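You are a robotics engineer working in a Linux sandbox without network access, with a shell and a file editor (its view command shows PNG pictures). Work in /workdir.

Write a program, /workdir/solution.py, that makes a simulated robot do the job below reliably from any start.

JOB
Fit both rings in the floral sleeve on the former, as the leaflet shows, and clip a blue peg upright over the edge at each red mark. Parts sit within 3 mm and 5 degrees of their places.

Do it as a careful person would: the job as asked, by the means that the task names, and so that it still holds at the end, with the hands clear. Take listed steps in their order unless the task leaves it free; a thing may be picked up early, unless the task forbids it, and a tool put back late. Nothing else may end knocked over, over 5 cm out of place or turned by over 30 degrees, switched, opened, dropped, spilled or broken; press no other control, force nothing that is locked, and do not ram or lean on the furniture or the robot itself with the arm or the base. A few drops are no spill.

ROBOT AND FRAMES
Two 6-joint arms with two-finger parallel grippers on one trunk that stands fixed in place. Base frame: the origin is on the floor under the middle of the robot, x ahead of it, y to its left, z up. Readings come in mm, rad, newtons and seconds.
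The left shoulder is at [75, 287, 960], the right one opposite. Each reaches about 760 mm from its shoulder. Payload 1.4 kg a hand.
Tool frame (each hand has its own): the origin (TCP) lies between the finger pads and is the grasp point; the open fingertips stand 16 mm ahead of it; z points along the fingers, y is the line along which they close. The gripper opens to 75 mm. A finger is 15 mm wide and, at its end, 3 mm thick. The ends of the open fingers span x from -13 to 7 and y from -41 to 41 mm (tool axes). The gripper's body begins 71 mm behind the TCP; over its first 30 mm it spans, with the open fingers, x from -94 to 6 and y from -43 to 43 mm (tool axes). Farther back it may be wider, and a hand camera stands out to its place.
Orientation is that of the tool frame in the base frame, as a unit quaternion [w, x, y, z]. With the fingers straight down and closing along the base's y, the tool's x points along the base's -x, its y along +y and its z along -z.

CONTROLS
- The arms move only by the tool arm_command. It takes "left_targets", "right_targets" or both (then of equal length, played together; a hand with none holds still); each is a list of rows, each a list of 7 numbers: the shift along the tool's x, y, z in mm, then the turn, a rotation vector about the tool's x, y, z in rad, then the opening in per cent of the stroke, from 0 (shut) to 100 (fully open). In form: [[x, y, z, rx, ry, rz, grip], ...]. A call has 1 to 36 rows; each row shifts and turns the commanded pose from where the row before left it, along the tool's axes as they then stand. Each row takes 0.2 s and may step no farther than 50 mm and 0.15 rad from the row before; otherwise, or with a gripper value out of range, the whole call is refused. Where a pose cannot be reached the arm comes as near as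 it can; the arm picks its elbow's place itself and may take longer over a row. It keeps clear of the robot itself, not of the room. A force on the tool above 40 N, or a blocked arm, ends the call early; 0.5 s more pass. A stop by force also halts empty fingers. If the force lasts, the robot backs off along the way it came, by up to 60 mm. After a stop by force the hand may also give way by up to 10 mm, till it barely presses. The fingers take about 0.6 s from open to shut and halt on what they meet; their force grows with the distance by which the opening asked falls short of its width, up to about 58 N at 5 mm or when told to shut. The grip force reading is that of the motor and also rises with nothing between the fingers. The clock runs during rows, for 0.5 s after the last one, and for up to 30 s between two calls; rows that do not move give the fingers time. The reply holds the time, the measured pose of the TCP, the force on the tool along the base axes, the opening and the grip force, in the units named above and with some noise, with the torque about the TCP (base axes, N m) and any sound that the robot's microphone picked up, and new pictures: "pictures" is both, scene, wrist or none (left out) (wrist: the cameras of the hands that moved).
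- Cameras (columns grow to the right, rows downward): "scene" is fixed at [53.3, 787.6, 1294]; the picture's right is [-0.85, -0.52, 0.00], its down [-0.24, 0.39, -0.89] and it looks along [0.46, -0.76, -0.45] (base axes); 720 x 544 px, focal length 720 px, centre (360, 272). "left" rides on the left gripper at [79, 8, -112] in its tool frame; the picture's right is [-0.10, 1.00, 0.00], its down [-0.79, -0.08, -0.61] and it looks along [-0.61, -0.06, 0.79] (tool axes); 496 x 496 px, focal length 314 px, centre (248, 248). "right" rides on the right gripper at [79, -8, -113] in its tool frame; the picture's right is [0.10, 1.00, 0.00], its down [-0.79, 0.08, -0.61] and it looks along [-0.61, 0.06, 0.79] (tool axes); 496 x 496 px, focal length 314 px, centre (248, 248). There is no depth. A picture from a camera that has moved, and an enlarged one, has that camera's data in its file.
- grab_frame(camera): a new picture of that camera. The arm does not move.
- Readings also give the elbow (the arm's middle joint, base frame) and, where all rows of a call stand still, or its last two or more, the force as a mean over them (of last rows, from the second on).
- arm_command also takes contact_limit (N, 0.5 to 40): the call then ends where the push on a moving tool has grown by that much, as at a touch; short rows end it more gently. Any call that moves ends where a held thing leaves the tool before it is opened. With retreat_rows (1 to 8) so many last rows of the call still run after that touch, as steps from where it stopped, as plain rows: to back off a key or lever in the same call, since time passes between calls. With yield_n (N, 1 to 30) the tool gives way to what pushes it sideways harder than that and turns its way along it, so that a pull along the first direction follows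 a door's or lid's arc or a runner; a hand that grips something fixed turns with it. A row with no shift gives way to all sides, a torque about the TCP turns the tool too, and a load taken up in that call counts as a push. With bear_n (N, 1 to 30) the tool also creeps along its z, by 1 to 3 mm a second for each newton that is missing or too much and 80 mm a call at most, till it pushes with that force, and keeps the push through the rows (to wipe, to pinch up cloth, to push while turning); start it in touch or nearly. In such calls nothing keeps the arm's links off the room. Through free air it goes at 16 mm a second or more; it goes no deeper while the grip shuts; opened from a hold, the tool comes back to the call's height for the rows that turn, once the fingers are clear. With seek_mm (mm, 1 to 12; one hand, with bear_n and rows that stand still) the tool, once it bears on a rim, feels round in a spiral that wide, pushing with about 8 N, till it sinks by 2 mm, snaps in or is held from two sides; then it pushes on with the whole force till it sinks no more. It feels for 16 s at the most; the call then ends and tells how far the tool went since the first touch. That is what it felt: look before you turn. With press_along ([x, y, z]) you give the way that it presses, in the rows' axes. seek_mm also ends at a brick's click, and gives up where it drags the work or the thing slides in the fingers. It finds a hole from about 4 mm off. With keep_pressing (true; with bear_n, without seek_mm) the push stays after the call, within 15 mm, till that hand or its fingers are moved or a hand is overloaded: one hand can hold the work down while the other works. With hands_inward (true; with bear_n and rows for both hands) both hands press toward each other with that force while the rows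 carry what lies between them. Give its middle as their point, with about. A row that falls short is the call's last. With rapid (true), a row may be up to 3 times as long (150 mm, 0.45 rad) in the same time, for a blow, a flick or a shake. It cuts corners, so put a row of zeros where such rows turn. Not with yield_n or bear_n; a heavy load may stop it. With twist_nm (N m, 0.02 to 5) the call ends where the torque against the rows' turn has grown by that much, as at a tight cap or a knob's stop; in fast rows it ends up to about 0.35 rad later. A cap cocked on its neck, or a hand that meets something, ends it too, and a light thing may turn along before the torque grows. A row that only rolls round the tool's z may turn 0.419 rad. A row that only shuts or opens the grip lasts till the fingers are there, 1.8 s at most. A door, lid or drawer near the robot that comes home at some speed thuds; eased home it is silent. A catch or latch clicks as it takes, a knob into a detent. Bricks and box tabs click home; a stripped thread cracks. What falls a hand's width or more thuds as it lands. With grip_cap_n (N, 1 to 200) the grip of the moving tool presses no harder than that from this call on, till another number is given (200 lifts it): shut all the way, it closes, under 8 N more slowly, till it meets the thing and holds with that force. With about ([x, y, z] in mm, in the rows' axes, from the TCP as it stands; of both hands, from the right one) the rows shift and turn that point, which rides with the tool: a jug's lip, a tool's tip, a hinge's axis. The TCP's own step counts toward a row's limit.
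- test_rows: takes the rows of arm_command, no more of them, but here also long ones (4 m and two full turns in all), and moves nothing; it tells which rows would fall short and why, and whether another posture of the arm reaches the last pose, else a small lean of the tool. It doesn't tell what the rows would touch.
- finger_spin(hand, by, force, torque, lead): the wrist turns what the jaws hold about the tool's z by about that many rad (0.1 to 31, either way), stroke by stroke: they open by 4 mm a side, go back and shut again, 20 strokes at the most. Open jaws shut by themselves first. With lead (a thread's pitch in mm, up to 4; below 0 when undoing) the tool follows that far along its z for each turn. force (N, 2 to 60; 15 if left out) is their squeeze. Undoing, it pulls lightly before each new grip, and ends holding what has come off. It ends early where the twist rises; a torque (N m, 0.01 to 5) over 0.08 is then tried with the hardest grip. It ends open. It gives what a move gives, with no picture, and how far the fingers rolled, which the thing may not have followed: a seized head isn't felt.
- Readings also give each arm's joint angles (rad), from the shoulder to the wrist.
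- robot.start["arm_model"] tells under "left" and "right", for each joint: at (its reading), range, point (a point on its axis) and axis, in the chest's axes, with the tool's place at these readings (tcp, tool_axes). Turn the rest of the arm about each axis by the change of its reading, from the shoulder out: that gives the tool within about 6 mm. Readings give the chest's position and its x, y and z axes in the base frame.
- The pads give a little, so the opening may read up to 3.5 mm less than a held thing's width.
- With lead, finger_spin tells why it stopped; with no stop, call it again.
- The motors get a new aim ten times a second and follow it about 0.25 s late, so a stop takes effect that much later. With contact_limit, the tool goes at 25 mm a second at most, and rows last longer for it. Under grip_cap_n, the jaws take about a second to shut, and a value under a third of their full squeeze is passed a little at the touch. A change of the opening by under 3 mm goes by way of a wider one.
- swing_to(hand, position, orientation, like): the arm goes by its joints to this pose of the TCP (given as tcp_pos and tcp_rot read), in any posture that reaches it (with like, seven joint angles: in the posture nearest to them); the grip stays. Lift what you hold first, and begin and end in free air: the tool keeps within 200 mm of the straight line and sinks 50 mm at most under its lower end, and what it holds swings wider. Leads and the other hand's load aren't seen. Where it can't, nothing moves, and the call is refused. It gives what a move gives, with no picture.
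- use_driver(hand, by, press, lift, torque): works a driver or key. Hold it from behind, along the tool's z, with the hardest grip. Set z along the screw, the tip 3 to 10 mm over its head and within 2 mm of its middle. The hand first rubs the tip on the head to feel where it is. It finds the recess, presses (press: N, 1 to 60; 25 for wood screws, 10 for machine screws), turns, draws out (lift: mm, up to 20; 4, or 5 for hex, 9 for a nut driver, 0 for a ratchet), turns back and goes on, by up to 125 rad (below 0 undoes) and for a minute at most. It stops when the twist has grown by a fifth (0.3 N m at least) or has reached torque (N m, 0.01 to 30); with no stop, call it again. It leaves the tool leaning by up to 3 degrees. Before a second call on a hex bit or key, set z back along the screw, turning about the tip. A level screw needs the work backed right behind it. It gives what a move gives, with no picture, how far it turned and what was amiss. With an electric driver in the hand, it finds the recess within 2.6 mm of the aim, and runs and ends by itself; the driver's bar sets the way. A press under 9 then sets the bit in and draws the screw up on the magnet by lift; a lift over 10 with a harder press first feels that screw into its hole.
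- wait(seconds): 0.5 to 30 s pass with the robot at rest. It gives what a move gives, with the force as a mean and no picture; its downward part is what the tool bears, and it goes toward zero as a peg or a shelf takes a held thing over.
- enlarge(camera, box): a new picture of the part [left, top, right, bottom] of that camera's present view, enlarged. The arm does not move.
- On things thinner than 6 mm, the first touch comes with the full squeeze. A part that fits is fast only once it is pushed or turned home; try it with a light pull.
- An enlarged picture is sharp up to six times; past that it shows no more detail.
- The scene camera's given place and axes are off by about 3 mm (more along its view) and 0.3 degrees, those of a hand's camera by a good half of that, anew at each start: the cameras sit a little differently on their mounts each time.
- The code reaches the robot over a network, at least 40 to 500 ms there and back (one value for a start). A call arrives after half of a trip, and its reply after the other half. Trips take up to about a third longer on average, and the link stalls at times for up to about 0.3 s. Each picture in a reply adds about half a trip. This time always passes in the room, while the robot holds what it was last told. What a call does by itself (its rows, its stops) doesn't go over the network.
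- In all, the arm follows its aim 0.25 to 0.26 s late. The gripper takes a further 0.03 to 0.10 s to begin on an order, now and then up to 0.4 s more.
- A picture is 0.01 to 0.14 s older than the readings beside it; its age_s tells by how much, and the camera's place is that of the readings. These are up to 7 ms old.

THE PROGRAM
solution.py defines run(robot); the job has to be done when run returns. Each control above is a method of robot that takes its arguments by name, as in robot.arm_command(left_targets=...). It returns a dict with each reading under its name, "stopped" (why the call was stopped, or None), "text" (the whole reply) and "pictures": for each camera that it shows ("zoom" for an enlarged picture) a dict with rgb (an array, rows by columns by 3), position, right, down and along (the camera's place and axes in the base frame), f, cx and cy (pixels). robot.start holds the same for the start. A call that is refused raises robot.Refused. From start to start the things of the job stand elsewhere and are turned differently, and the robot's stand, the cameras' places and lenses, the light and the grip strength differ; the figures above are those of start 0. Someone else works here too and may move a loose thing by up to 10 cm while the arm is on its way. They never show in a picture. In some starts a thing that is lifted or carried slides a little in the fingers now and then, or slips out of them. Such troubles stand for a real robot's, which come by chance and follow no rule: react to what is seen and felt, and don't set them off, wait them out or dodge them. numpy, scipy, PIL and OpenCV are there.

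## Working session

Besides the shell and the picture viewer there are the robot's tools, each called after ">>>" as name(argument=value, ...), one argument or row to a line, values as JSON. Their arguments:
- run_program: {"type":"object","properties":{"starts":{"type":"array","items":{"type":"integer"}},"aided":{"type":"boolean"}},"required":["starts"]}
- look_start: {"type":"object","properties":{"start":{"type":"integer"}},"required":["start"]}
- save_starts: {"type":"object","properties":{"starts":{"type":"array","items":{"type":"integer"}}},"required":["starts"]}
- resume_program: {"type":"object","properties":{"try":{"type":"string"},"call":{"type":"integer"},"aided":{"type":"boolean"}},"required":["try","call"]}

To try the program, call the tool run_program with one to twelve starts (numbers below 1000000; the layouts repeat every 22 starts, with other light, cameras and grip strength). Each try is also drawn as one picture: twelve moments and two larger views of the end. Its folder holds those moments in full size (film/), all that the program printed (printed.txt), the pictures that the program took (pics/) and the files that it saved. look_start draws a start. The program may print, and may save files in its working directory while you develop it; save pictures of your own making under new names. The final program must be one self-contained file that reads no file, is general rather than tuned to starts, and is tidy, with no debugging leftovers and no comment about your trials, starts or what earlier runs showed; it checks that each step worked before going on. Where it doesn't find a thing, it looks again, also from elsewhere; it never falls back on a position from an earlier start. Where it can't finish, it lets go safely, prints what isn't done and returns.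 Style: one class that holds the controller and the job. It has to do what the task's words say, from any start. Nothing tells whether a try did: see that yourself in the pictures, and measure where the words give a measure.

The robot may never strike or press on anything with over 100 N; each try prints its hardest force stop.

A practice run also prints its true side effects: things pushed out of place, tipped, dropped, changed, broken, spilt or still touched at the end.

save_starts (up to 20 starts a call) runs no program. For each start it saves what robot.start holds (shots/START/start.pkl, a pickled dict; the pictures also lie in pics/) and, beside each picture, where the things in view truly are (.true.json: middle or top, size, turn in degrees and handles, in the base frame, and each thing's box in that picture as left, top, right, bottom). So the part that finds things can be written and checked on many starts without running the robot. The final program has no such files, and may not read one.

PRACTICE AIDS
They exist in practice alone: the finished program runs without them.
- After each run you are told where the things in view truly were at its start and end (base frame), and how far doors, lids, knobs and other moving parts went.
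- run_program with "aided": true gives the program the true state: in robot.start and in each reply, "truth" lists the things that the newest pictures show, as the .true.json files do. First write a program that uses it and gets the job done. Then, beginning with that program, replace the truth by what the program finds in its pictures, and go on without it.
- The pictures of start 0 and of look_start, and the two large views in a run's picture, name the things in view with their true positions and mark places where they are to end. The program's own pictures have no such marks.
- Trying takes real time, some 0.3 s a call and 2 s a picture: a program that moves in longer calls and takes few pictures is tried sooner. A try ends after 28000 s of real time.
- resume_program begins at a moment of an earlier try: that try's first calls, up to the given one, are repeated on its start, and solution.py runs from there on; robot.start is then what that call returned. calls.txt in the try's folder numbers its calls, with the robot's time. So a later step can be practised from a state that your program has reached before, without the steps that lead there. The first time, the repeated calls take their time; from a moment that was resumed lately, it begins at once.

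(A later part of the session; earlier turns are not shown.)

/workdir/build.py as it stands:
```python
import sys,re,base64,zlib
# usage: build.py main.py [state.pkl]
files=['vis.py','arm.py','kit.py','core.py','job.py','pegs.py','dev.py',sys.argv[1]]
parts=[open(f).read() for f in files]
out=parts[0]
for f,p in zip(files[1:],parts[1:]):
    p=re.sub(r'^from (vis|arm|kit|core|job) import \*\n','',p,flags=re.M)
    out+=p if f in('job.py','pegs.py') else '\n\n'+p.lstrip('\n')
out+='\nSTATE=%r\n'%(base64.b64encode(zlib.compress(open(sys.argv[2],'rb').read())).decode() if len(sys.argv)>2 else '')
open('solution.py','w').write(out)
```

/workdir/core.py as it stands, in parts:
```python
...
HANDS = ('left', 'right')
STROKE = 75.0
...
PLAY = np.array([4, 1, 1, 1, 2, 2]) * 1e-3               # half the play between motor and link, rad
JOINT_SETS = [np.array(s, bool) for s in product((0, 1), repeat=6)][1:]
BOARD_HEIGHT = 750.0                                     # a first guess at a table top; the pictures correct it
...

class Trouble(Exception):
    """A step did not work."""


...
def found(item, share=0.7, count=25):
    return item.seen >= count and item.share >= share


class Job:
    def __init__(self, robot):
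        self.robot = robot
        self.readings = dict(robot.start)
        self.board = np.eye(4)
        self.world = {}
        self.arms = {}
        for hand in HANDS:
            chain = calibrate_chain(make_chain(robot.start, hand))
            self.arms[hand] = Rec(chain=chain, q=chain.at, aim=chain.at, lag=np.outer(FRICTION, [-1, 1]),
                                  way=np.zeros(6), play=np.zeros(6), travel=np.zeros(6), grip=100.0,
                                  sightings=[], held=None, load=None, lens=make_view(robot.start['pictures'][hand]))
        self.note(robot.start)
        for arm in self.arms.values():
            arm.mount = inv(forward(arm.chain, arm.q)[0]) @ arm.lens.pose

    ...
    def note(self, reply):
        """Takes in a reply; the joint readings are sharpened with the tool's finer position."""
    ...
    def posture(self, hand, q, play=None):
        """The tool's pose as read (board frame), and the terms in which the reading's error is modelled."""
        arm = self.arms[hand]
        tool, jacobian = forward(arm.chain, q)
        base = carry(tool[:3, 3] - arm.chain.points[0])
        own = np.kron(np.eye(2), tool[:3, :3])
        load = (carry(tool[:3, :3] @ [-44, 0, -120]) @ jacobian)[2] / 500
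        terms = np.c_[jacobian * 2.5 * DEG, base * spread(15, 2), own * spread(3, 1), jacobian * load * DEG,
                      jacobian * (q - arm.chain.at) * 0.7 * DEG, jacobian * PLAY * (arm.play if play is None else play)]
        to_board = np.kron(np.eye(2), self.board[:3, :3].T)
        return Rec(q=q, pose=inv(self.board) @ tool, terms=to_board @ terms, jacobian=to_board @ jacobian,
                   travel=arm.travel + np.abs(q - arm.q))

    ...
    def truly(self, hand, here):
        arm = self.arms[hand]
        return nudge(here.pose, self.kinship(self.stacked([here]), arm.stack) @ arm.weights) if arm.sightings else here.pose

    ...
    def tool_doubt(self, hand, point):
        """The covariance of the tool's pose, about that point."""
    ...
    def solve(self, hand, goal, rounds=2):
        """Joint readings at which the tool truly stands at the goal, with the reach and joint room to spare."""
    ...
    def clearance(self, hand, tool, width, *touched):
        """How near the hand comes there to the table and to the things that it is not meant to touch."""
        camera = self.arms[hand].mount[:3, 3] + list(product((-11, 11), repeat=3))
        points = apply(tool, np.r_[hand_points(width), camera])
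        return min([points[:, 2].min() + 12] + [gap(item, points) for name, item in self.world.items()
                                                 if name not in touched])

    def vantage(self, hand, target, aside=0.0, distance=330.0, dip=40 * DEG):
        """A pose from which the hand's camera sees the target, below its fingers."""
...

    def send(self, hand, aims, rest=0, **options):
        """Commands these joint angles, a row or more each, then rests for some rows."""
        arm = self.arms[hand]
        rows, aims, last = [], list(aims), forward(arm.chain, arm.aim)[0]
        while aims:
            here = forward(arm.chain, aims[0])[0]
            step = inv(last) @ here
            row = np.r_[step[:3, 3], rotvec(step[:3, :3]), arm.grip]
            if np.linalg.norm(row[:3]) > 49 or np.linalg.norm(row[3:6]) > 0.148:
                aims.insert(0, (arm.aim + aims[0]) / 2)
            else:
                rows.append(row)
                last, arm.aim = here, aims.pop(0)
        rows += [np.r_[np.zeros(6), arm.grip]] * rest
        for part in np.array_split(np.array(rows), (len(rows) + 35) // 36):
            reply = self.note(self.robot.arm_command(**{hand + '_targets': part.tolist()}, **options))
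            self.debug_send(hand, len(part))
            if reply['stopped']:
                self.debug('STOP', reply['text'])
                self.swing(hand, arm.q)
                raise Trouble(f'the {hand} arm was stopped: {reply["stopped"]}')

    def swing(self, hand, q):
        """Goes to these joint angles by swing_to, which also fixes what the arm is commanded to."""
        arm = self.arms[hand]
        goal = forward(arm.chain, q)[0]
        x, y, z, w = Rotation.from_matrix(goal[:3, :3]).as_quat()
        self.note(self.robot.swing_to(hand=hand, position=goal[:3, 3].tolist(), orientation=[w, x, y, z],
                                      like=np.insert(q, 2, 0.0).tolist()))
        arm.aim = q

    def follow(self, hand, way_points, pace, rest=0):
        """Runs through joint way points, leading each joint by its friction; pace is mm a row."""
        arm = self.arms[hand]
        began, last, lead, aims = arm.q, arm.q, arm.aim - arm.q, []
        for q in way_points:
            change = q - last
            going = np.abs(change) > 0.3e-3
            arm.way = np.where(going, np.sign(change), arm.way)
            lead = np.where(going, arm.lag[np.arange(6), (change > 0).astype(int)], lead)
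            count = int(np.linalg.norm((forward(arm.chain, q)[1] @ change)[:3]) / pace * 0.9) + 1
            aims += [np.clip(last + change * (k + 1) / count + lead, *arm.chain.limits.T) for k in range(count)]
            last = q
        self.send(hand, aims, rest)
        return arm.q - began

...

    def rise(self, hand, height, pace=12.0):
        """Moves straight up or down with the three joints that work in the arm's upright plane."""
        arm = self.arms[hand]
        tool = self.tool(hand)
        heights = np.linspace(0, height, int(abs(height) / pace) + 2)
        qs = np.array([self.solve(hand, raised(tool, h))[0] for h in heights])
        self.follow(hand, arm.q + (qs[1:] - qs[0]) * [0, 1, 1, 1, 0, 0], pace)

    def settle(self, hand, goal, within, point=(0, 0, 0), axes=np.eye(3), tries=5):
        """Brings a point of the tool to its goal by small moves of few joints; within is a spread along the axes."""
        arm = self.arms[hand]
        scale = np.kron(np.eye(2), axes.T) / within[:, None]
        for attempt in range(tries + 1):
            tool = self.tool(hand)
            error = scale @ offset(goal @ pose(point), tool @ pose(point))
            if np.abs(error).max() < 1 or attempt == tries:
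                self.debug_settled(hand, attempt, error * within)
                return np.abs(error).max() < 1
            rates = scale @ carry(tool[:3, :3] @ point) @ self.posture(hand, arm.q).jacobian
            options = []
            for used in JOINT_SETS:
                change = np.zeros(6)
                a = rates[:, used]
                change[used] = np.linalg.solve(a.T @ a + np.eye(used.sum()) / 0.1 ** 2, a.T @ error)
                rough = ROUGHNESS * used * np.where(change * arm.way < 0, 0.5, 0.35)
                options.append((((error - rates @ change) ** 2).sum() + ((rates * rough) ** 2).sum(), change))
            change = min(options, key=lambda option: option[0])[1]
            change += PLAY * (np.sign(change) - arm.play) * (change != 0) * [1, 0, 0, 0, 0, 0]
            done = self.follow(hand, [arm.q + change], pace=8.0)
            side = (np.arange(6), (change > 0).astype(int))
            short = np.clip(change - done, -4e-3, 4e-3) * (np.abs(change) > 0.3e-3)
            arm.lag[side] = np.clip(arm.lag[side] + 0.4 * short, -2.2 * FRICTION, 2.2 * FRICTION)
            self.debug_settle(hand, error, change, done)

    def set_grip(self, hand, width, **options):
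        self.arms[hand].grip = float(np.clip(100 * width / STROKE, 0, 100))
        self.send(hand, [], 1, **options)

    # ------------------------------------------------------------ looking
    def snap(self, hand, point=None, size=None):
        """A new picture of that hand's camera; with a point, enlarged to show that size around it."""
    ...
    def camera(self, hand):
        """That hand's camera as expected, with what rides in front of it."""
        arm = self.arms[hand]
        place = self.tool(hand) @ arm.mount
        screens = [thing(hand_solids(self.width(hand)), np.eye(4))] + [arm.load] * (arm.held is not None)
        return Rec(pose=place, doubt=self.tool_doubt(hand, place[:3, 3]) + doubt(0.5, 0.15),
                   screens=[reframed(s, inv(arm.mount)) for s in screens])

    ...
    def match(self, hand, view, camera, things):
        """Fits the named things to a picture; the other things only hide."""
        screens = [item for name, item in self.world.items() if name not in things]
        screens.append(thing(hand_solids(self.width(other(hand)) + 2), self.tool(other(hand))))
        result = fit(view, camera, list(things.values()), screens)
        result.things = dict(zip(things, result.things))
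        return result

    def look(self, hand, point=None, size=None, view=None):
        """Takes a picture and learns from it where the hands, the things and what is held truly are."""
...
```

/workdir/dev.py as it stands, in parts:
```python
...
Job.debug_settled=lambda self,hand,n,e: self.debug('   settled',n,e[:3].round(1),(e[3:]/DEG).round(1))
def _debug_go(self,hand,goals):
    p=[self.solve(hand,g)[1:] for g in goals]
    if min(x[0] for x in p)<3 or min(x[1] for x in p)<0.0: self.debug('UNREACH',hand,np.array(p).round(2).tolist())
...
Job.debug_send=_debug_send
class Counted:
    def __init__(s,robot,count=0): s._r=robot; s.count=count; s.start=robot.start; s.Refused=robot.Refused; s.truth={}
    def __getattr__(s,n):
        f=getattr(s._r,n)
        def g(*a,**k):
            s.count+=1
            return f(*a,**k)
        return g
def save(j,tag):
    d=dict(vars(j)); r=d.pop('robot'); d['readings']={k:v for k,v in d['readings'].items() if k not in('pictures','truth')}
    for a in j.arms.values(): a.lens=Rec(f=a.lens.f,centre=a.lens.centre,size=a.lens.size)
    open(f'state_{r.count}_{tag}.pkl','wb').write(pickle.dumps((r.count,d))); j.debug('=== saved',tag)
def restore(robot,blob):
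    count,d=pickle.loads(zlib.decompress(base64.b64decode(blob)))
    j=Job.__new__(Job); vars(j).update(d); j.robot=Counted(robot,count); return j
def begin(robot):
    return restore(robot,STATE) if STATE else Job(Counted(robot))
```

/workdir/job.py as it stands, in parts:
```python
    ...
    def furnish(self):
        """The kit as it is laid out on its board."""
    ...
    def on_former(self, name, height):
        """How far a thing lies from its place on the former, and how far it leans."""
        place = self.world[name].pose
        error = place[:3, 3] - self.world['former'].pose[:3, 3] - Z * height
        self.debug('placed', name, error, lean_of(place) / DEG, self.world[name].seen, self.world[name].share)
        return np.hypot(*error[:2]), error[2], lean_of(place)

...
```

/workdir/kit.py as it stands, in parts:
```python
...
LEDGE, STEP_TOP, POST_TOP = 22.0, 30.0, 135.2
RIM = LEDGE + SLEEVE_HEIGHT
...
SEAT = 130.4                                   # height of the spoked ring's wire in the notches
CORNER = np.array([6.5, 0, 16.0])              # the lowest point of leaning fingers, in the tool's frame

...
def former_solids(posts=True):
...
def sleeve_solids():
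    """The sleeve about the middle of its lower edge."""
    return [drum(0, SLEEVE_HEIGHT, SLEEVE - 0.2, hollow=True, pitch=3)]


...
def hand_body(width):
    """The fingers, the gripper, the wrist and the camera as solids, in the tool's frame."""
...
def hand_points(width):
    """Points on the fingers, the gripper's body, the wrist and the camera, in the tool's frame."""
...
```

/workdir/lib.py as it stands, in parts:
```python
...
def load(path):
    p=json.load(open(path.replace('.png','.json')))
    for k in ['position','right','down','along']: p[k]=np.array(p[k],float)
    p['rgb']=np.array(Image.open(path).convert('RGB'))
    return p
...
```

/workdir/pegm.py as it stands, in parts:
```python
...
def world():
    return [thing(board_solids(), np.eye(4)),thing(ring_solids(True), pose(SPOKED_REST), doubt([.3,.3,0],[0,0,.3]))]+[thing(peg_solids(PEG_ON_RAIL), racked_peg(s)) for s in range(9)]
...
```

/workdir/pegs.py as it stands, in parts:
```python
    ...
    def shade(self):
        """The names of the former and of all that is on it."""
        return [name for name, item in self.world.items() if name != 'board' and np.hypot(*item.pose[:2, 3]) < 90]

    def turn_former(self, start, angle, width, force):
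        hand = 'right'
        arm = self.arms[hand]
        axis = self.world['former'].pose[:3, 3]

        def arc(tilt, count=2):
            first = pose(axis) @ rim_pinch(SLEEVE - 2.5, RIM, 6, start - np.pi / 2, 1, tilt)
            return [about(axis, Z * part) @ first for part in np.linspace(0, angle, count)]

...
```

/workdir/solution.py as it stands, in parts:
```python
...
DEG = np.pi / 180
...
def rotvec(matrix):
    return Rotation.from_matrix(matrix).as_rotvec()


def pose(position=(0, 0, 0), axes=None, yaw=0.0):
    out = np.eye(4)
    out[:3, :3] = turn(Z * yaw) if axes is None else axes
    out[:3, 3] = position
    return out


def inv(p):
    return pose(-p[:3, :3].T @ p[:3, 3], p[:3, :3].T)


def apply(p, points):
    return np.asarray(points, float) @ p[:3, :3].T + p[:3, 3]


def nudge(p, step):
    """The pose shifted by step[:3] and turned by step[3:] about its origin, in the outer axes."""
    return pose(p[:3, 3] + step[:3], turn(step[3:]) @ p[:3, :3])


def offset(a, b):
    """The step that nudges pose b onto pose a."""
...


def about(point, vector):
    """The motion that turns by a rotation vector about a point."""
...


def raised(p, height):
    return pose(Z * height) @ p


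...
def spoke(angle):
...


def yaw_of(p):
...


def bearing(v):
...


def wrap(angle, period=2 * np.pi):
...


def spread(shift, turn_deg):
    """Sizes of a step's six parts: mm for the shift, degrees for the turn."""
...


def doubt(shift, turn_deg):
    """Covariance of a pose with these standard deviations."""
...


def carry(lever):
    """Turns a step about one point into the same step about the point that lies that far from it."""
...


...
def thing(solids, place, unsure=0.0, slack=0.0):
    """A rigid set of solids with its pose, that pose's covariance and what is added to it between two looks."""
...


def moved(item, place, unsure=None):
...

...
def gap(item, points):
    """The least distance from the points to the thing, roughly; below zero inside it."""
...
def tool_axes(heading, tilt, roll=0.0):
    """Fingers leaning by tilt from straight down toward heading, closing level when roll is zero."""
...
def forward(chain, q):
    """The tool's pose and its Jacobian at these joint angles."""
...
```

```bash
cd /workdir && cp -r core.py pegs.py job.py old/ && python3 - <<'EOF'
s=open('core.py').read()
a=s.index("    def send(self, hand, aims, rest=0, **options):")
b=s.index("    def swing(self, hand, q):")
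s=s[:a]+'''    def line_up(self, hand, aims):
        """Lines up rows that command these joint angles, a row or more each."""
        arm = self.arms[hand]
        aims, last = list(aims), forward(arm.chain, arm.aim)[0]
        while aims:
            here = forward(arm.chain, aims[0])[0]
            step = inv(last) @ here
            row = np.r_[step[:3, 3], rotvec(step[:3, :3]), arm.grip]
            if np.linalg.norm(row[:3]) > 49 or np.linalg.norm(row[3:6]) > 0.148:
                aims.insert(0, (arm.aim + aims[0]) / 2)
            else:
                arm.rows.append(row)
                last, arm.aim = here, aims.pop(0)

    def play(self, **options):
        """Runs the rows that are lined up, those of both arms together."""
        busy = {hand: arm for hand, arm in self.arms.items() if arm.rows}
        while any(arm.rows for arm in busy.values()):
            count = min(36, max(len(arm.rows) for arm in busy.values()))
            targets = {}
            for hand, arm in busy.items():
                rows, arm.rows = (arm.rows + [np.r_[np.zeros(6), arm.grip]] * count)[:count], arm.rows[count:]
                targets[hand + '_targets'] = np.array(rows).tolist()
            reply = self.note(self.robot.arm_command(**targets, **options))
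            self.debug_send(busy, count)
            if reply['stopped']:
                self.debug('STOP', reply['text'])
                for hand, arm in busy.items():
                    arm.rows = []
                    self.swing(hand, arm.q)
                raise Trouble(f'an arm was stopped: {reply["stopped"]}')

'''+s[b:]
a=s.index("    def follow(self")
b=s.index("    def rise(self")
s=s[:a]+'''    def led(self, hand, way_points):
        """Aims that bring the joints through the way points, each led by its friction."""
        arm = self.arms[hand]
        last, lead, aims = arm.q, arm.aim - arm.q, []
        for q in way_points:
            change = q - last
            going = np.abs(change) > 0.3e-3
            arm.way = np.where(going, np.sign(change), arm.way)
            lead = np.where(going, arm.lag[np.arange(6), (change > 0).astype(int)], lead)
            aims.append(np.clip(q + lead, *arm.chain.limits.T))
            last = q
        return np.array(aims)

    def follow(self, hand, way_points, pace, now=True):
        """Runs through joint way points; pace is mm a row. If not now, the move goes with the other arm's next."""
        arm = self.arms[hand]
        last, steps = arm.q, []
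        for q in way_points:
            count = int(np.linalg.norm((forward(arm.chain, q)[1] @ (q - last))[:3]) / pace * 0.9) + 1
            steps += list(np.linspace(last, q, count + 1)[1:])
            last = q
        self.line_up(hand, self.led(hand, steps))
        if now:
            self.play()

    def go(self, hand, *goals, pace=42.0, now=True):
        """Moves along straight lines through the goals."""
        last, way_points = self.tool(hand), []
        for goal in goals:
            step = offset(goal, last)
            count = int(max(np.linalg.norm(step[:3]) / 42, np.linalg.norm(step[3:]) / 0.125)) + 1
            way_points += [self.solve(hand, nudge(last, step * (k + 1) / count))[0] for k in range(count)]
            last = goal
        self.debug_go(hand, goals, way_points)
        self.follow(hand, way_points, pace, now)

'''+s[b:]
s=s.replace('''            done = self.follow(hand, [arm.q + change], pace=8.0)
''','''            began = arm.q
            self.follow(hand, [arm.q + change], pace=8.0)
            done = arm.q - began
''')
s=s.replace('''        self.arms[hand].grip = float(np.clip(100 * width / STROKE, 0, 100))
        self.send(hand, [], 1, **options)
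''','''        arm = self.arms[hand]
        arm.grip = float(np.clip(100 * width / STROKE, 0, 100))
        self.line_up(hand, [arm.aim])
        self.play(**options)
''')
s=s.replace("sightings=[], held=None,","rows=[], sightings=[], held=None,")
s=s.replace("JOINT_SETS =","STIFFNESS = np.array([80, 80, 80, 10, 10, 10]) * 1e3       # of each joint, N mm per rad\nJOINT_SETS =")
s=s.replace('''        points = apply(tool, np.r_[hand_points(width), camera])
        return min([points[:, 2].min() + 12] + [gap(item, points) for name, item in self.world.items()
                                                 if name not in touched])
''','''        points, body = apply(tool, np.r_[hand_points(width), camera]), thing(hand_body(width), tool)
        near = [item for name, item in self.world.items() if name not in touched]
        corners = np.concatenate([apply(item.pose, solid.bounds) for item in near for solid in item.solids])
        return min([points[:, 2].min() + 12, gap(body, corners)] + [gap(item, points) for item in near])
''')
open('core.py','w').write(s)

d=open('dev.py').read()
a=d.index("def _debug_go"); b=d.index("class Counted")
d=d[:a]+'''def _debug_go(self,hand,goals,qs):
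    p=[self.solve(hand,g)[1:] for g in goals]
    if min(x[0] for x in p)<3 or min(x[1] for x in p)<0.0: self.debug('UNREACH',hand,np.array(p).round(2).tolist())
    if self.world and self.arms[hand].sightings and len(qs)>3:
        c=[self.clearance(hand,self.truly(hand,self.posture(hand,q)),self.arms[hand].grip*0.75) for q in qs[1:-1]]
        if min(c)<12: self.debug('NEAR',hand,np.round(c).astype(int).tolist())
Job.debug_go=_debug_go
_sends=open('sends.txt','w',buffering=1)
def _debug_send(self,busy,n):
    for hand,a in busy.items(): print(self.robot.count,int(hand=='right'),n,self.readings['time_s'],*a.aim.round(5),*a.q.round(5),*self.readings[hand+'_contact_force'],*self.readings[hand+'_ft_torque'],file=_sends)
Job.debug_send=_debug_send
'''+d[b:]
d=d.replace("j.robot=Counted(robot,count); return j","j.robot=Counted(robot,count)\n    for a in j.arms.values(): a.rows=[]\n    return j")
open('dev.py','w').write(d)

p=open('pegs.py').read()
a=p.index("    def turn_former(self")
p=p[:a]+'''    def base_touch(self, hand, angle):
        """The tool's pose with the shut fingertips against the former's base, at that bearing."""
        heading, tilt, roll = BASE_TOUCH[hand]
        axes = tool_axes(heading, tilt, roll)
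        tips = np.array(list(product((6.5, -10), (-4, 4), (16,)))) @ axes.T
        place = spoke(angle) * BASE - tips[(tips @ spoke(angle)).argmin()] * [1, 1, 0] + Z * (9.5 - tips[:, 2].min())
        return pose(self.world['former'].pose[:3, 3] * [1, 1, 0] + place, axes)

    def roll_former(self, angle):
        """Turns the former by its base, between the fingertips of both hands."""
        middles = {'left': 90 * DEG, 'right': 270 * DEG}
        arcs = {hand: middles[hand] + np.linspace(-angle / 2, angle / 2, int(abs(angle) / (4 * DEG)) + 2) for hand in HANDS}

        def off(hand, index, out, back):
            return pose(spoke(arcs[hand][index]) * out) @ self.base_touch(hand, arcs[hand][index]) @ pose(-Z * back)

        for hand in HANDS:
            self.arms[hand].grip = 0.0
            self.go(hand, *self.way_round(hand), off(hand, 0, 25, 120), off(hand, 0, 10, 30), now=False)
        self.play()
        for hand in HANDS:
            if np.trace(self.tool_doubt(hand, self.tool(hand)[:3, 3])[:3, :3]) > 1.2 ** 2:
                self.look(hand)
            self.go(hand, off(hand, 0, 5, 0), pace=10, now=False)
        self.play()
        for hand in HANDS:
            self.settle(hand, off(hand, 0, 5, 0), spread([4, 4, 2.5], 3), CORNER, tries=2)
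        for hand in HANDS:
            arc = np.r_[[arcs[hand][0]] * 4, arcs[hand], [arcs[hand][-1]] * 4]
            press = np.r_[0, 0.33, 0.67, 1, np.ones(len(arcs[hand])), 1, 0.67, 0.33, 0] * BASE_PRESS
            drag = np.r_[np.zeros(5), np.ones(len(arcs[hand]) - 1), 0.5, np.zeros(3)] * BASE_DRAG * np.sign(angle)
            qs = [self.solve(hand, self.base_touch(hand, a))[0] for a in arc]
            forces = -press[:, None] * spoke(arc) + drag[:, None] * spoke(arc + np.pi / 2)
            aims = self.led(hand, qs) + [self.yielding(hand, q, force) for q, force in zip(qs, forces)]
            self.line_up(hand, aims)
        if self.verbose:
            rest = {h: self.arms[h].rows for h in HANDS}
            for lo, hi in ((0, 5), (5, 10), (10, 16), (16, 99)):
                for h in HANDS: self.arms[h].rows = rest[h][lo:hi]
                self.play()
                for h in HANDS:
                    tip = apply(self.tool(h), CORNER)
                    self.debug('  tip', h, np.hypot(*tip[:2]), bearing(tip) / DEG, tip[2], self.readings[h + '_contact_force'])
        self.play()
        return {hand: [off(hand, -1, 10, 10), off(hand, -1, 25, 120)] for hand in HANDS}

    def yielding(self, hand, q, force):
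        """How far the joints give way when the fingertips push with that force."""
        here = self.posture(hand, q)
        return force @ (carry(here.pose[:3, :3] @ CORNER) @ here.jacobian)[:3] / STIFFNESS

    def way_round(self, hand):
        tool = self.tool(hand)
        if np.hypot(*tool[:2, 3]) > 140:
            return []
        side = 1 if hand == 'left' else -1
        return [pose([-170, 90 * side, 230], tool_axes(-35 * side * DEG, 50 * DEG, -35 * side * DEG))]

    def find_turn(self, hand, expected):
        """Measures how far the former has turned, with all that is on it."""
        axis = self.world['former'].pose[:3, 3]
        names = self.shade()
        before = {name: self.world[name] for name in names}
        view, best = self.snap(hand, Z * 100, 260), None
        for angle in expected * np.array([1, 0.8, 0.6, 0.4, 0.2, 0]):
            seeds = {name: moved(item, about(axis, Z * angle) @ item.pose, doubt([1, 1, 0.5], [0.5, 0.5, 3.5 * (name != 'sleeve')]))
                     for name, item in before.items()}
            self.world.update(seeds)
            trial = self.match(hand, view, self.camera(hand), {name: self.world[name] for name in ('board', 'former', 'sleeve', 'spoked')})
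            self.debug_look(hand, view, trial)
            if best is None or trial.score > best.score:
                best = trial
            if found(trial.things['spoked'], 0.85):
                break
        angle = wrap(yaw_of(best.things['spoked'].pose) - yaw_of(before['spoked'].pose))
        for name, item in before.items():
            self.world[name] = moved(item, about(axis, Z * angle) @ item.pose, doubt(1, [1, 1, 1.5 * (name != 'sleeve')]))
        self.look(hand, view=view)
        self.debug('turned', angle / DEG, 'former', self.world['former'].pose[:3, 3], yaw_of(self.world['former'].pose) / DEG, yaw_of(self.world['spoked'].pose) / DEG)
        self.on_former('spoked', SEAT)
        self.on_former('sleeve', LEDGE)
'''
open('pegs.py','w').write(p)
k=open('kit.py').read()
k=k.replace("CORNER = np","BASE = 88.0                                    # radius of the former's base\nCORNER = np")
open('kit.py','w').write(k)
s=open('core.py').read()
s=s.replace("\n\nclass Trouble","""BASE_TOUCH = {'left': np.array([-22, 61, -75]) * DEG, 'right': np.array([32, 57, 75]) * DEG}   # heading, tilt, roll
BASE_PRESS, BASE_DRAG = 5.0, 1.3                         # N on either side of the former's base


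class Trouble""")
open('core.py','w').write(s)
EOF
cat > m4.py <<'EOF'
def run(robot):
    j=begin(robot); j.verbose=True
    j.world['former']=thing(former_solids(),j.world['former'].pose,j.world['former'].doubt,j.world['former'].slack)
    del j.world['plain']
    j.go('right',raised(j.tool('right'),30))
    for k in range(3):
        if k==2: j.verbose=False
        away=j.roll_former(-40*DEG)
        j.go('left',*away['left'],j.vantage('left', Z * RIM, -8 * DEG, 400, 36 * DEG),now=False)
        j.go('right',*away['right'])
        j.find_turn('left',-40*DEG); save(j,'turn')
EOF
python3 build.py m4.py runs/013_start4/state_123_fit_spoked_ring.pkl && python3 - <<'EOF'
import pickle,numpy as np,os
os.chdir('/tmp'); import sys; sys.path.insert(0,'/workdir')
from solution import *
st=pickle.load(open('/workdir/shots/4/start.pkl','rb'))
class R: start=st; Refused=Exception
for Fm in [(634,40),(684,-60),(634,-10),(534,-110),(634,-60),(584,-110),(684,40),(684,-110)]:
    j=Job(R); j.furnish(); j.board=pose([*Fm,752]); del j.world['plain'],j.world['spoked']
    j.world['sleeve']=thing(sleeve_solids(),pose(Z*LEDGE))
    out=[]
    for h,m in(('left',90),('right',270)):
        for d in(22,-22):
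            T=j.base_touch(h,(m+d)*DEG); out.append((round(j.solve(h,T)[1]),round(j.solve(h,T)[2],2),round(j.clearance(h,T,0,'former','board')),round(j.clearance(h,T,0,'former'))))
    print(Fm,[tuple(float(x) for x in o) for o in out])
EOF
```

```text
(634, 40) [(173.0, 0.77, 13.0, 8.0), (109.0, 0.86, 13.0, 7.0), (69.0, 0.9, 13.0, 7.0), (132.0, 0.89, -1.0, -1.0)]
(684, -60) [(99.0, 0.76, 13.0, 8.0), (38.0, 0.74, 13.0, 7.0), (35.0, 0.76, 13.0, 7.0), (100.0, 1.01, -1.0, -1.0)]
(634, -10) [(162.0, 0.8, 13.0, 8.0), (99.0, 0.81, 13.0, 7.0), (79.0, 0.94, 13.0, 7.0), (144.0, 0.95, -1.0, -1.0)]
(534, -110) [(207.0, 0.64, 13.0, 8.0), (153.0, 0.68, 13.0, 7.0), (184.0, 0.94, 13.0, 7.0), (249.0, 0.75, -1.0, -1.0)]
(634, -60) [(145.0, 0.74, 13.0, 8.0), (84.0, 0.77, 13.0, 7.0), (84.0, 0.96, 13.0, 7.0), (150.0, 1.01, -1.0, -1.0)]
(584, -110) [(167.0, 0.67, 13.0, 8.0), (110.0, 0.7, 13.0, 7.0), (134.0, 1.05, 13.0, 7.0), (200.0, 0.89, -1.0, -1.0)]
(684, 40) [(124.0, 0.86, 13.0, 8.0), (60.0, 0.83, 13.0, 7.0), (20.0, 0.68, 13.0, 7.0), (84.0, 0.91, -1.0, -1.0)]
(684, -110) [(80.0, 0.72, 13.0, 8.0), (20.0, 0.64, 13.0, 7.0), (35.0, 0.77, 13.0, 7.0), (100.0, 1.01, -1.0, -1.0)]
```

```bash
cd /workdir && sed -i "s/    del j.world\['plain'\]/    del j.world['plain']; BASE_TOUCH['right'][0]=40*DEG/" m4.py && python3 build.py m4.py runs/013_start4/state_123_fit_spoked_ring.pkl
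```

```text
(no output)
```

>>> resume_program(
  try="013_start4",
  call=123,
)

```text
start 4: the program ran to its end; ended at 276 s after 26 calls; force stops 0; side effects: none; picture: runs/016_start4/film.png
truly, at the start (base frame, mm): plain ring middle [529.0, 285.0, 767.0], turned -90.0 degrees; floral sleeve middle [634.0, 130.0, 807.0], turned -90.0 degrees; spoked ring middle [629.0, -300.0, 773.0], turned -90.0 degrees; blue peg middle [462.0, -196.0, 806.0], turned 0.0 degrees; blue peg middle [462.0, -227.0, 806.0], turned 0.0 degrees; blue peg middle [462.0, -258.0, 806.0], turned 0.0 degrees; blue peg middle [462.0, -289.0, 806.0], turned 0.0 degrees; blue peg middle [462.0, -382.0, 806.0], turned 0.0 degrees; blue peg middle [462.0, -413.0, 806.0], turned 0.0 degrees; blue peg middle [462.0, -444.0, 806.0], turned 0.0 degrees; blue peg lever middle [454.0, -444.0, 803.0], turned to 9.7 degrees (shut 0.0, open 15.0); blue peg lever middle [454.0, -413.0, 803.0], turned to 9.7 degrees (shut 0.0, open 15.0); blue peg lever middle [454.0, -382.0, 803.0], turned to 9.7 degrees (shut 0.0, open 15.0); blue peg lever middle [454.0, -351.0, 803.0], turned to 9.7 degrees (shut 0.0, open 15.0); blue peg lever middle [454.0, -196.0, 803.0], turned to 9.7 degrees (shut 0.0, open 15.0); blue peg lever middle [454.0, -320.0, 803.0], turned to 9.7 degrees (shut 0.0, open 15.0)
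truly, at the end (base frame, mm): plain ring middle [635.0, -59.0, 775.0], turned 178.0 degrees; floral sleeve middle [635.0, -60.0, 829.0], turned -164.0 degrees; spoked ring middle [635.0, -59.0, 888.0], turned -103.0 degrees; blue peg middle [462.0, -211.0, 806.0], turned 90.0 degrees; blue peg middle [462.0, -233.0, 807.0], turned 89.0 degrees; blue peg middle [462.0, -258.0, 807.0], turned 0.0 degrees; blue peg middle [462.0, -289.0, 807.0], turned 18.0 degrees; blue peg middle [462.0, -320.0, 807.0], turned 0.0 degrees; blue peg lever middle [454.0, -233.0, 805.0], turned to 9.2 degrees (shut 0.0, open 15.0); blue peg lever middle [454.0, -258.0, 804.0], turned to 9.3 degrees (shut 0.0, open 15.0); blue peg lever middle [454.0, -210.0, 803.0], turned to 9.1 degrees (shut 0.0, open 15.0); blue peg lever middle [454.0, -289.0, 804.0], turned to 9.1 degrees (shut 0.0, open 15.0); blue peg lever middle [454.0, -320.0, 804.0], turned to 9.3 degrees (shut 0.0, open 15.0); blue peg lever middle [454.0, -351.0, 804.0], turned to 9.3 degrees (shut 0.0, open 15.0); blue peg lever middle [454.0, -382.0, 804.0], turned to 9.3 degrees (shut 0.0, open 15.0); blue peg lever middle [454.0, -413.0, 804.0], turned to 9.3 degrees (shut 0.0, open 15.0)
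truly, parts that move: blue peg lever turns from 0 (shut) to 15 (open) degrees: 9.7 at the start, 9.7 to 9.7 on the way, 9.7 at the end; blue peg lever turns from 0 (shut) to 15 (open) degrees: 9.7 at the start, 9.7 to 9.7 on the way, 9.7 at the end; blue peg lever turns from 0 (shut) to 15 (open) degrees: 9.7 at the start, 9.7 to 9.7 on the way, 9.7 at the end; blue peg lever turns from 0 (shut) to 15 (open) degrees: 9.7 at the start, 9.7 to 9.7 on the way, 9.7 at the end; blue peg lever turns from 0 (shut) to 15 (open) degrees: 9.7 at the start, 9.7 to 9.7 on the way, 9.7 at the end; blue peg lever turns from 0 (shut) to 15 (open) degrees: 9.7 at the start, 9.7 to 9.7 on the way, 9.7 at the end; blue peg lever turns from 0 (shut) to 15 (open) degrees: 9.4 at the start, 9.4 to 9.4 on the way, 9.4 at the end; blue peg lever turns from 0 (shut) to 15 (open) degrees: 9.4 at the start, 9.4 to 9.4 on the way, 9.4 at the end
```

```bash
cd /workdir && cat runs/016_start4/log.txt | cut -c1-220; cat runs/016_start4/printed.txt
```

```text
[123 t199] UNREACH right [[-6.43, 0.21]]
[124 t196] NEAR right [47, 53, 55, 64, 80, 66, 48, 48, 32, 15, 5, 6]
[126 t201]   L1l sc0.78 [0.7 0.6 1.9][0.1 0.8 0.2] board:34/0.97 former:73/1.00 sleeve:86/0.99
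[127 t201]   L2r sc0.74 [-1.5 -2.6  0.8][-0.1  0.1 -0.7] board:47/0.77 former:52/0.96 sleeve:69/1.00
[128 t205]    settled 0 [ 0.6 -0.5  1.3] [-0.1 -0.2 -0. ]
[128 t205]    settled 0 [ 0.9  1.1 -1.2] [-0.1  0.1 -0.1]
[129 t208]   tip left 87.5 111.32 13.63 [-2.3, 4.7, 1.3]
[129 t208]   tip right 87.32 -70.96 13.35 [0.2, -4.5, -0.4]
[130 t210]   tip left 84.95 90.1 20.1 [-1.3, 4.8, 0.8]
[130 t210]   tip right 86.14 -89.68 13.14 [3.9, -3.6, -1.1]
[131 t212]   tip left 72.45 69.99 24.59 [-3.5, 4.2, 2.0]
[131 t212]   tip right 88.94 -111.05 13.49 [1.6, -4.6, -1.0]
[132 t213]   tip left 82.72 68.23 24.38 [-1.2, -0.8, 2.3]
[132 t213]   tip right 90.56 -109.06 13.73 [1.6, -0.5, -0.4]
[132 t213] NEAR right [-6, -4]
[134 t218]   L3l sc0.63 [-0.8 -0.4  0.2][-0.1 -0.   0.1] board:148/1.00 former:309/0.63 sleeve:304/0.92 spoked:351/0.73
[134 t218]   L4l sc0.62 [-0.9 -0.4  0.3][-0.1 -0.   0.1] board:148/1.00 former:322/0.66 sleeve:308/0.94 spoked:360/0.67
[134 t218]   L5l sc0.59 [-0.9 -0.4  0.3][-0.1 -0.   0.1] board:148/1.00 former:334/0.68 sleeve:309/0.93 spoked:369/0.57
[134 t218]   L6l sc0.62 [-0.9 -0.4  0.3][-0.1 -0.   0.1] board:148/1.00 former:348/0.74 sleeve:318/0.94 spoked:357/0.61
[134 t218]   L7l sc0.74 [-0.9 -0.4  0.3][-0.1 -0.   0.1] board:148/1.00 former:355/0.90 sleeve:314/0.93 spoked:372/0.91
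[134 t218]   L8l sc0.75 [-0.9 -0.4  0.3][-0.1 -0.   0.1] board:148/1.00 former:355/0.90 sleeve:315/0.92 spoked:371/0.91
[134 t218] turned -2.92 former [ 1.21  1.05 -0.61] -2.91 -2.88
[134 t218] placed spoked [-0.15  0.06  0.79] 0.19 371 0.91
[134 t218] placed sleeve [-1.32 -0.07  1.37] 0.46 315 0.92
[134 t218] === saved turn
[134 t218] NEAR right [15, 5, 6]
[136 t233]   L9l sc0.79 [-1.2  0.2 -0.2][ 0.1  0.1 -0. ] board:31/0.97 former:73/0.99 sleeve:87/0.98
[137 t233]   L10r sc0.73 [-0.8  3.1  0.3][-0.  -0.3  0.3] board:53/0.83 former:54/0.94 sleeve:67/0.99
[138 t238]    settled 0 [ 0.4 -0.1  0.8] [-0.3 -0.   0.3]
[138 t238]    settled 0 [-0.2 -1.6  0.1] [-0.   0.1 -0.2]
[139 t240]   tip left 87.8 110.65 14.1 [-0.9, 4.7, 0.7]
[139 t240]   tip right 84.42 -69.38 14.88 [2.7, -4.3, -0.2]
[140 t242]   tip left 73.49 90.73 31.13 [-0.6, 2.5, 1.1]
[140 t242]   tip right 84.3 -91.98 11.71 [2.8, -4.7, -1.1]
[141 t244]   tip left 72.64 68.54 24.77 [-4.0, 4.2, 2.5]
[141 t244]   tip right 85.68 -106.96 16.92 [2.3, -4.1, -1.3]
[142 t246]   tip left 82.87 66.51 24.64 [0.9, -0.7, 1.0]
[142 t246]   tip right 87.75 -108.45 14.46 [0.7, 0.1, -1.1]
[142 t246] NEAR right [-7, -2]
[144 t250]   L11l sc0.61 [-0.8  0.2  0.2][-0.  -0.   0.1] board:147/1.00 former:320/0.57 sleeve:303/0.89 spoked:354/0.75
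[144 t250]   L12l sc0.59 [-0.7  0.2  0.2][-0.  -0.   0.1] board:148/1.00 former:316/0.64 sleeve:301/0.90 spoked:368/0.58
[144 t250]   L13l sc0.59 [-0.7  0.1  0.2][-0.  -0.   0.1] board:150/0.99 former:338/0.68 sleeve:299/0.90 spoked:366/0.59
[144 t250]   L14l sc0.73 [-0.7  0.2  0.2][-0.  -0.   0.1] board:147/1.00 former:333/0.87 sleeve:304/0.89 spoked:369/0.92
[144 t250]   L15l sc0.74 [-0.7  0.2  0.3][-0.  -0.   0.1] board:147/1.00 former:333/0.88 sleeve:304/0.89 spoked:369/0.92
[144 t250] turned -7.69 former [ 1.79  1.74 -0.3 ] -10.58 -10.57
[144 t250] placed spoked [-0.14  0.11  0.4 ] 0.19 369 0.92
[144 t250] placed sleeve [-1.63  0.19  0.97] 0.44 304 0.89
[144 t250] === saved turn
[144 t250] NEAR right [15, 5, 6]
[146 t265]    settled 0 [-0.9 -1.5  0.8] [-0.3 -0.2  0.2]
[146 t265]    settled 0 [ 3.5  1.  -1.1] [ 0.  -0.3 -0. ]
[147 t270] NEAR right [-7, -2]
[149 t275]   L16l sc0.59 [-0.9  0.3  0.4][ 0.1 -0.  -0. ] board:149/1.00 former:342/0.57 sleeve:299/0.90 spoked:366/0.68
[149 t275]   L17l sc0.61 [-0.9  0.3  0.3][ 0.1 -0.1 -0. ] board:149/1.00 former:306/0.57 sleeve:300/0.90 spoked:349/0.69
[149 t275]   L18l sc0.59 [-0.8  0.3  0.3][ 0.1 -0.  -0. ] board:149/0.99 former:314/0.65 sleeve:301/0.90 spoked:362/0.59
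[149 t275]   L19l sc0.60 [-0.8  0.2  0.3][ 0.1 -0.  -0. ] board:149/1.00 former:340/0.69 sleeve:298/0.92 spoked:366/0.59
[149 t275]   L20l sc0.73 [-0.9  0.3  0.3][ 0.1 -0.  -0. ] board:149/1.00 former:327/0.92 sleeve:304/0.91 spoked:366/0.91
[149 t275]   L21l sc0.74 [-0.8  0.3  0.3][ 0.1 -0.  -0. ] board:149/0.98 former:327/0.91 sleeve:302/0.92 spoked:366/0.91
[149 t275] turned -2.23 former [ 1.43  1.36 -0.58] -12.8 -12.78
[149 t275] placed spoked [-0.04  0.14  0.55] 0.24 366 0.91
[149 t275] placed sleeve [-1.48  0.17  1.22] 0.43 302 0.92
[149 t275] === saved turn
```

View /workdir/runs/016_start4/film.png

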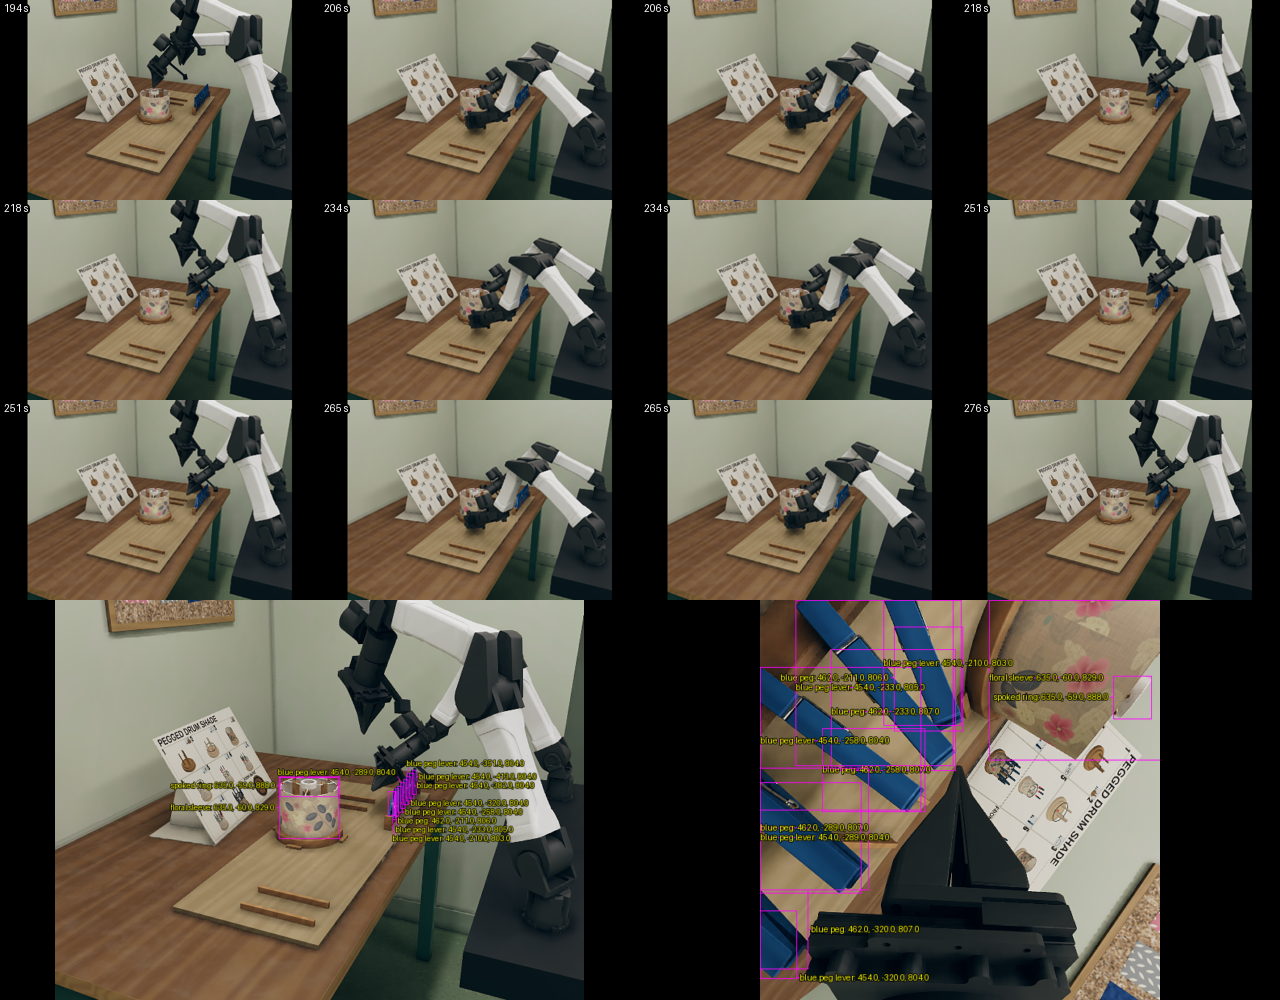

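```bash
cd /workdir && cat > m5.py <<'EOF'
def run(robot):
    j=begin(robot); j.verbose=False
    j.world['former']=thing(former_solids(),j.world['former'].pose,j.world['former'].doubt,j.world['former'].slack)
    del j.world['plain']; BASE_TOUCH['right'][0]=40*DEG
    def truth():
        r=j.robot.grab_frame(camera='scene'); t=r['truth']
        j.debug('TRUTH',[x for x in t if 'spoked' in str(x)])
    j.go('right',raised(j.tool('right'),25))
    mid={'left':90*DEG,'right':270*DEG}
    def off(h,a,out,back,up=0): return pose(spoke(mid[h]+a)*out+Z*up)@j.base_touch(h,mid[h]+a)@pose(-Z*back)
    a0=20*DEG
    for h in HANDS:
        j.arms[h].grip=0.0; j.go(h,*j.way_round(h),off(h,a0,25,60,90),off(h,a0,10,10,10),now=False)
    j.play()
    for h in HANDS: j.look(h); j.go(h,off(h,a0,5,0,-1.5),pace=10,now=False)
    j.play()
    for h in HANDS: j.settle(h,off(h,a0,5,0,-1.5),spread([4,4,1.5],3),CORNER,tries=2)
    save(j,'atbase')
    def stage(seq):
        for h in HANDS:
            qs=[j.solve(h,off(h,a,0,0,-1.5))[0] for a,p,d in seq]
            fs=[-p*spoke(mid[h]+a)-d*spoke(mid[h]+a+np.pi/2) for a,p,d in seq]
            arm=j.arms[h]; keep=(arm.q,arm.aim)
            if h in last: arm.q,arm.aim=last[h]
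            led=j.led(h,qs); arm.q,arm.aim=keep
            last[h]=(qs[-1],led[-1])
            j.line_up(h,led+[j.yielding(h,q,f) for q,f in zip(qs,fs)])
        j.play()
        for h in HANDS:
            tip=apply(j.tool(h),CORNER); a=bearing(tip); F=j.board[:3,:3].T@j.readings[h+'_contact_force']
            j.debug('  tip',h,round(seq[-1][0]/DEG),seq[-1][1:],'r',np.hypot(*tip[:2]),'az',wrap(a-mid[h])/DEG,'z',tip[2],'F r/t/z',np.array([F@spoke(a),F@spoke(a+np.pi/2),F[2]]),'e',((j.arms[h].aim-j.arms[h].q)*1000).round())
    last={}
    truth()
    stage([(a0,p,0) for p in (0,2,4,6,8,9,9)])
    for k in range(6):
        stage([(a0-(3*k+i)*1.5*DEG,9,1.3) for i in (1,2,3)])
        if k%2: truth()
    a=a0-27*DEG
    stage([(a,p,0) for p in (7,5,3,1,0)])
    truth()
    for h in HANDS: j.go(h,off(h,a,10,10,10),off(h,a,25,30,90),now=False)
    j.play()
EOF
python3 build.py m5.py runs/013_start4/state_123_fit_spoked_ring.pkl
```

```text
(no output)
```

>>> resume_program(
  try="013_start4",
  call=123,
  aided=true,
)

```text
start 4: the program ran to its end; ended at 225 s after 20 calls; force stops 0; side effects: none; picture: runs/017_start4/film.png
truly, at the start (base frame, mm): plain ring middle [529.0, 285.0, 767.0], turned -90.0 degrees; floral sleeve middle [634.0, 130.0, 807.0], turned -90.0 degrees; spoked ring middle [629.0, -300.0, 773.0], turned -90.0 degrees; blue peg middle [462.0, -196.0, 806.0], turned 0.0 degrees; blue peg middle [462.0, -227.0, 806.0], turned 0.0 degrees; blue peg middle [462.0, -258.0, 806.0], turned 0.0 degrees; blue peg middle [462.0, -289.0, 806.0], turned 0.0 degrees; blue peg middle [462.0, -382.0, 806.0], turned 0.0 degrees; blue peg middle [462.0, -413.0, 806.0], turned 0.0 degrees; blue peg middle [462.0, -444.0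, 806.0], turned 0.0 degrees; blue peg lever middle [454.0, -444.0, 803.0], turned to 9.7 degrees (shut 0.0, open 15.0); blue peg lever middle [454.0, -413.0, 803.0], turned to 9.7 degrees (shut 0.0, open 15.0); blue peg lever middle [454.0, -382.0, 803.0], turned to 9.7 degrees (shut 0.0, open 15.0); blue peg lever middle [454.0, -351.0, 803.0], turned to 9.7 degrees (shut 0.0, open 15.0); blue peg lever middle [454.0, -196.0, 803.0], turned to 9.7 degrees (shut 0.0, open 15.0); blue peg lever middle [454.0, -320.0, 803.0], turned to 9.7 degrees (shut 0.0, open 15.0)
truly, at the end (base frame, mm): plain ring middle [635.0, -60.0, 775.0], turned -149.0 degrees; floral sleeve middle [635.0, -60.0, 829.0], turned -133.0 degrees; spoked ring middle [635.0, -59.0, 888.0], turned -92.0 degrees; blue peg middle [462.0, -202.0, 807.0], turned 89.0 degrees; blue peg middle [462.0, -258.0, 807.0], turned 0.0 degrees; blue peg lever middle [454.0, -201.0, 804.0], turned to 9.3 degrees (shut 0.0, open 15.0); blue peg lever middle [454.0, -227.0, 804.0], turned to 9.3 degrees (shut 0.0, open 15.0); shade former middle [635.0, -59.0, 820.0], turned -92.0 degrees; blue peg lever middle [454.0, -258.0, 804.0], turned to 9.3 degrees (shut 0.0, open 15.0); blue peg lever middle [454.0, -289.0, 804.0], turned to 9.3 degrees (shut 0.0, open 15.0); pegging board middle [579.0, -60.0, 766.0], turned -90.0 degrees; blue peg lever middle [454.0, -320.0, 804.0], turned to 9.3 degrees (shut 0.0, open 15.0); blue peg lever middle [454.0, -351.0, 804.0], turned to 9.3 degrees (shut 0.0, open 15.0); blue peg lever middle [454.0, -382.0, 804.0], turned to 9.3 degrees (shut 0.0, open 15.0); blue peg lever middle [454.0, -413.0, 804.0], turned to 9.3 degrees (shut 0.0, open 15.0); blue peg lever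 middle [454.0, -444.0, 804.0], turned to 9.3 degrees (shut 0.0, open 15.0)
truly, parts that move: blue peg lever turns from 0 (shut) to 15 (open) degrees: 9.7 at the start, 9.7 to 9.7 on the way, 9.7 at the end; blue peg lever turns from 0 (shut) to 15 (open) degrees: 9.7 at the start, 9.7 to 9.7 on the way, 9.7 at the end; blue peg lever turns from 0 (shut) to 15 (open) degrees: 9.7 at the start, 9.7 to 9.7 on the way, 9.7 at the end; blue peg lever turns from 0 (shut) to 15 (open) degrees: 9.7 at the start, 9.7 to 9.7 on the way, 9.7 at the end; blue peg lever turns from 0 (shut) to 15 (open) degrees: 9.7 at the start, 9.7 to 9.7 on the way, 9.7 at the end; blue peg lever turns from 0 (shut) to 15 (open) degrees: 9.7 at the start, 9.7 to 9.7 on the way, 9.7 at the end; blue peg lever turns from 0 (shut) to 15 (open) degrees: 9.4 at the start, 9.3 to 9.4 on the way, 9.3 at the end; blue peg lever turns from 0 (shut) to 15 (open) degrees: 9.4 at the start, 9.3 to 9.4 on the way, 9.3 at the end
```

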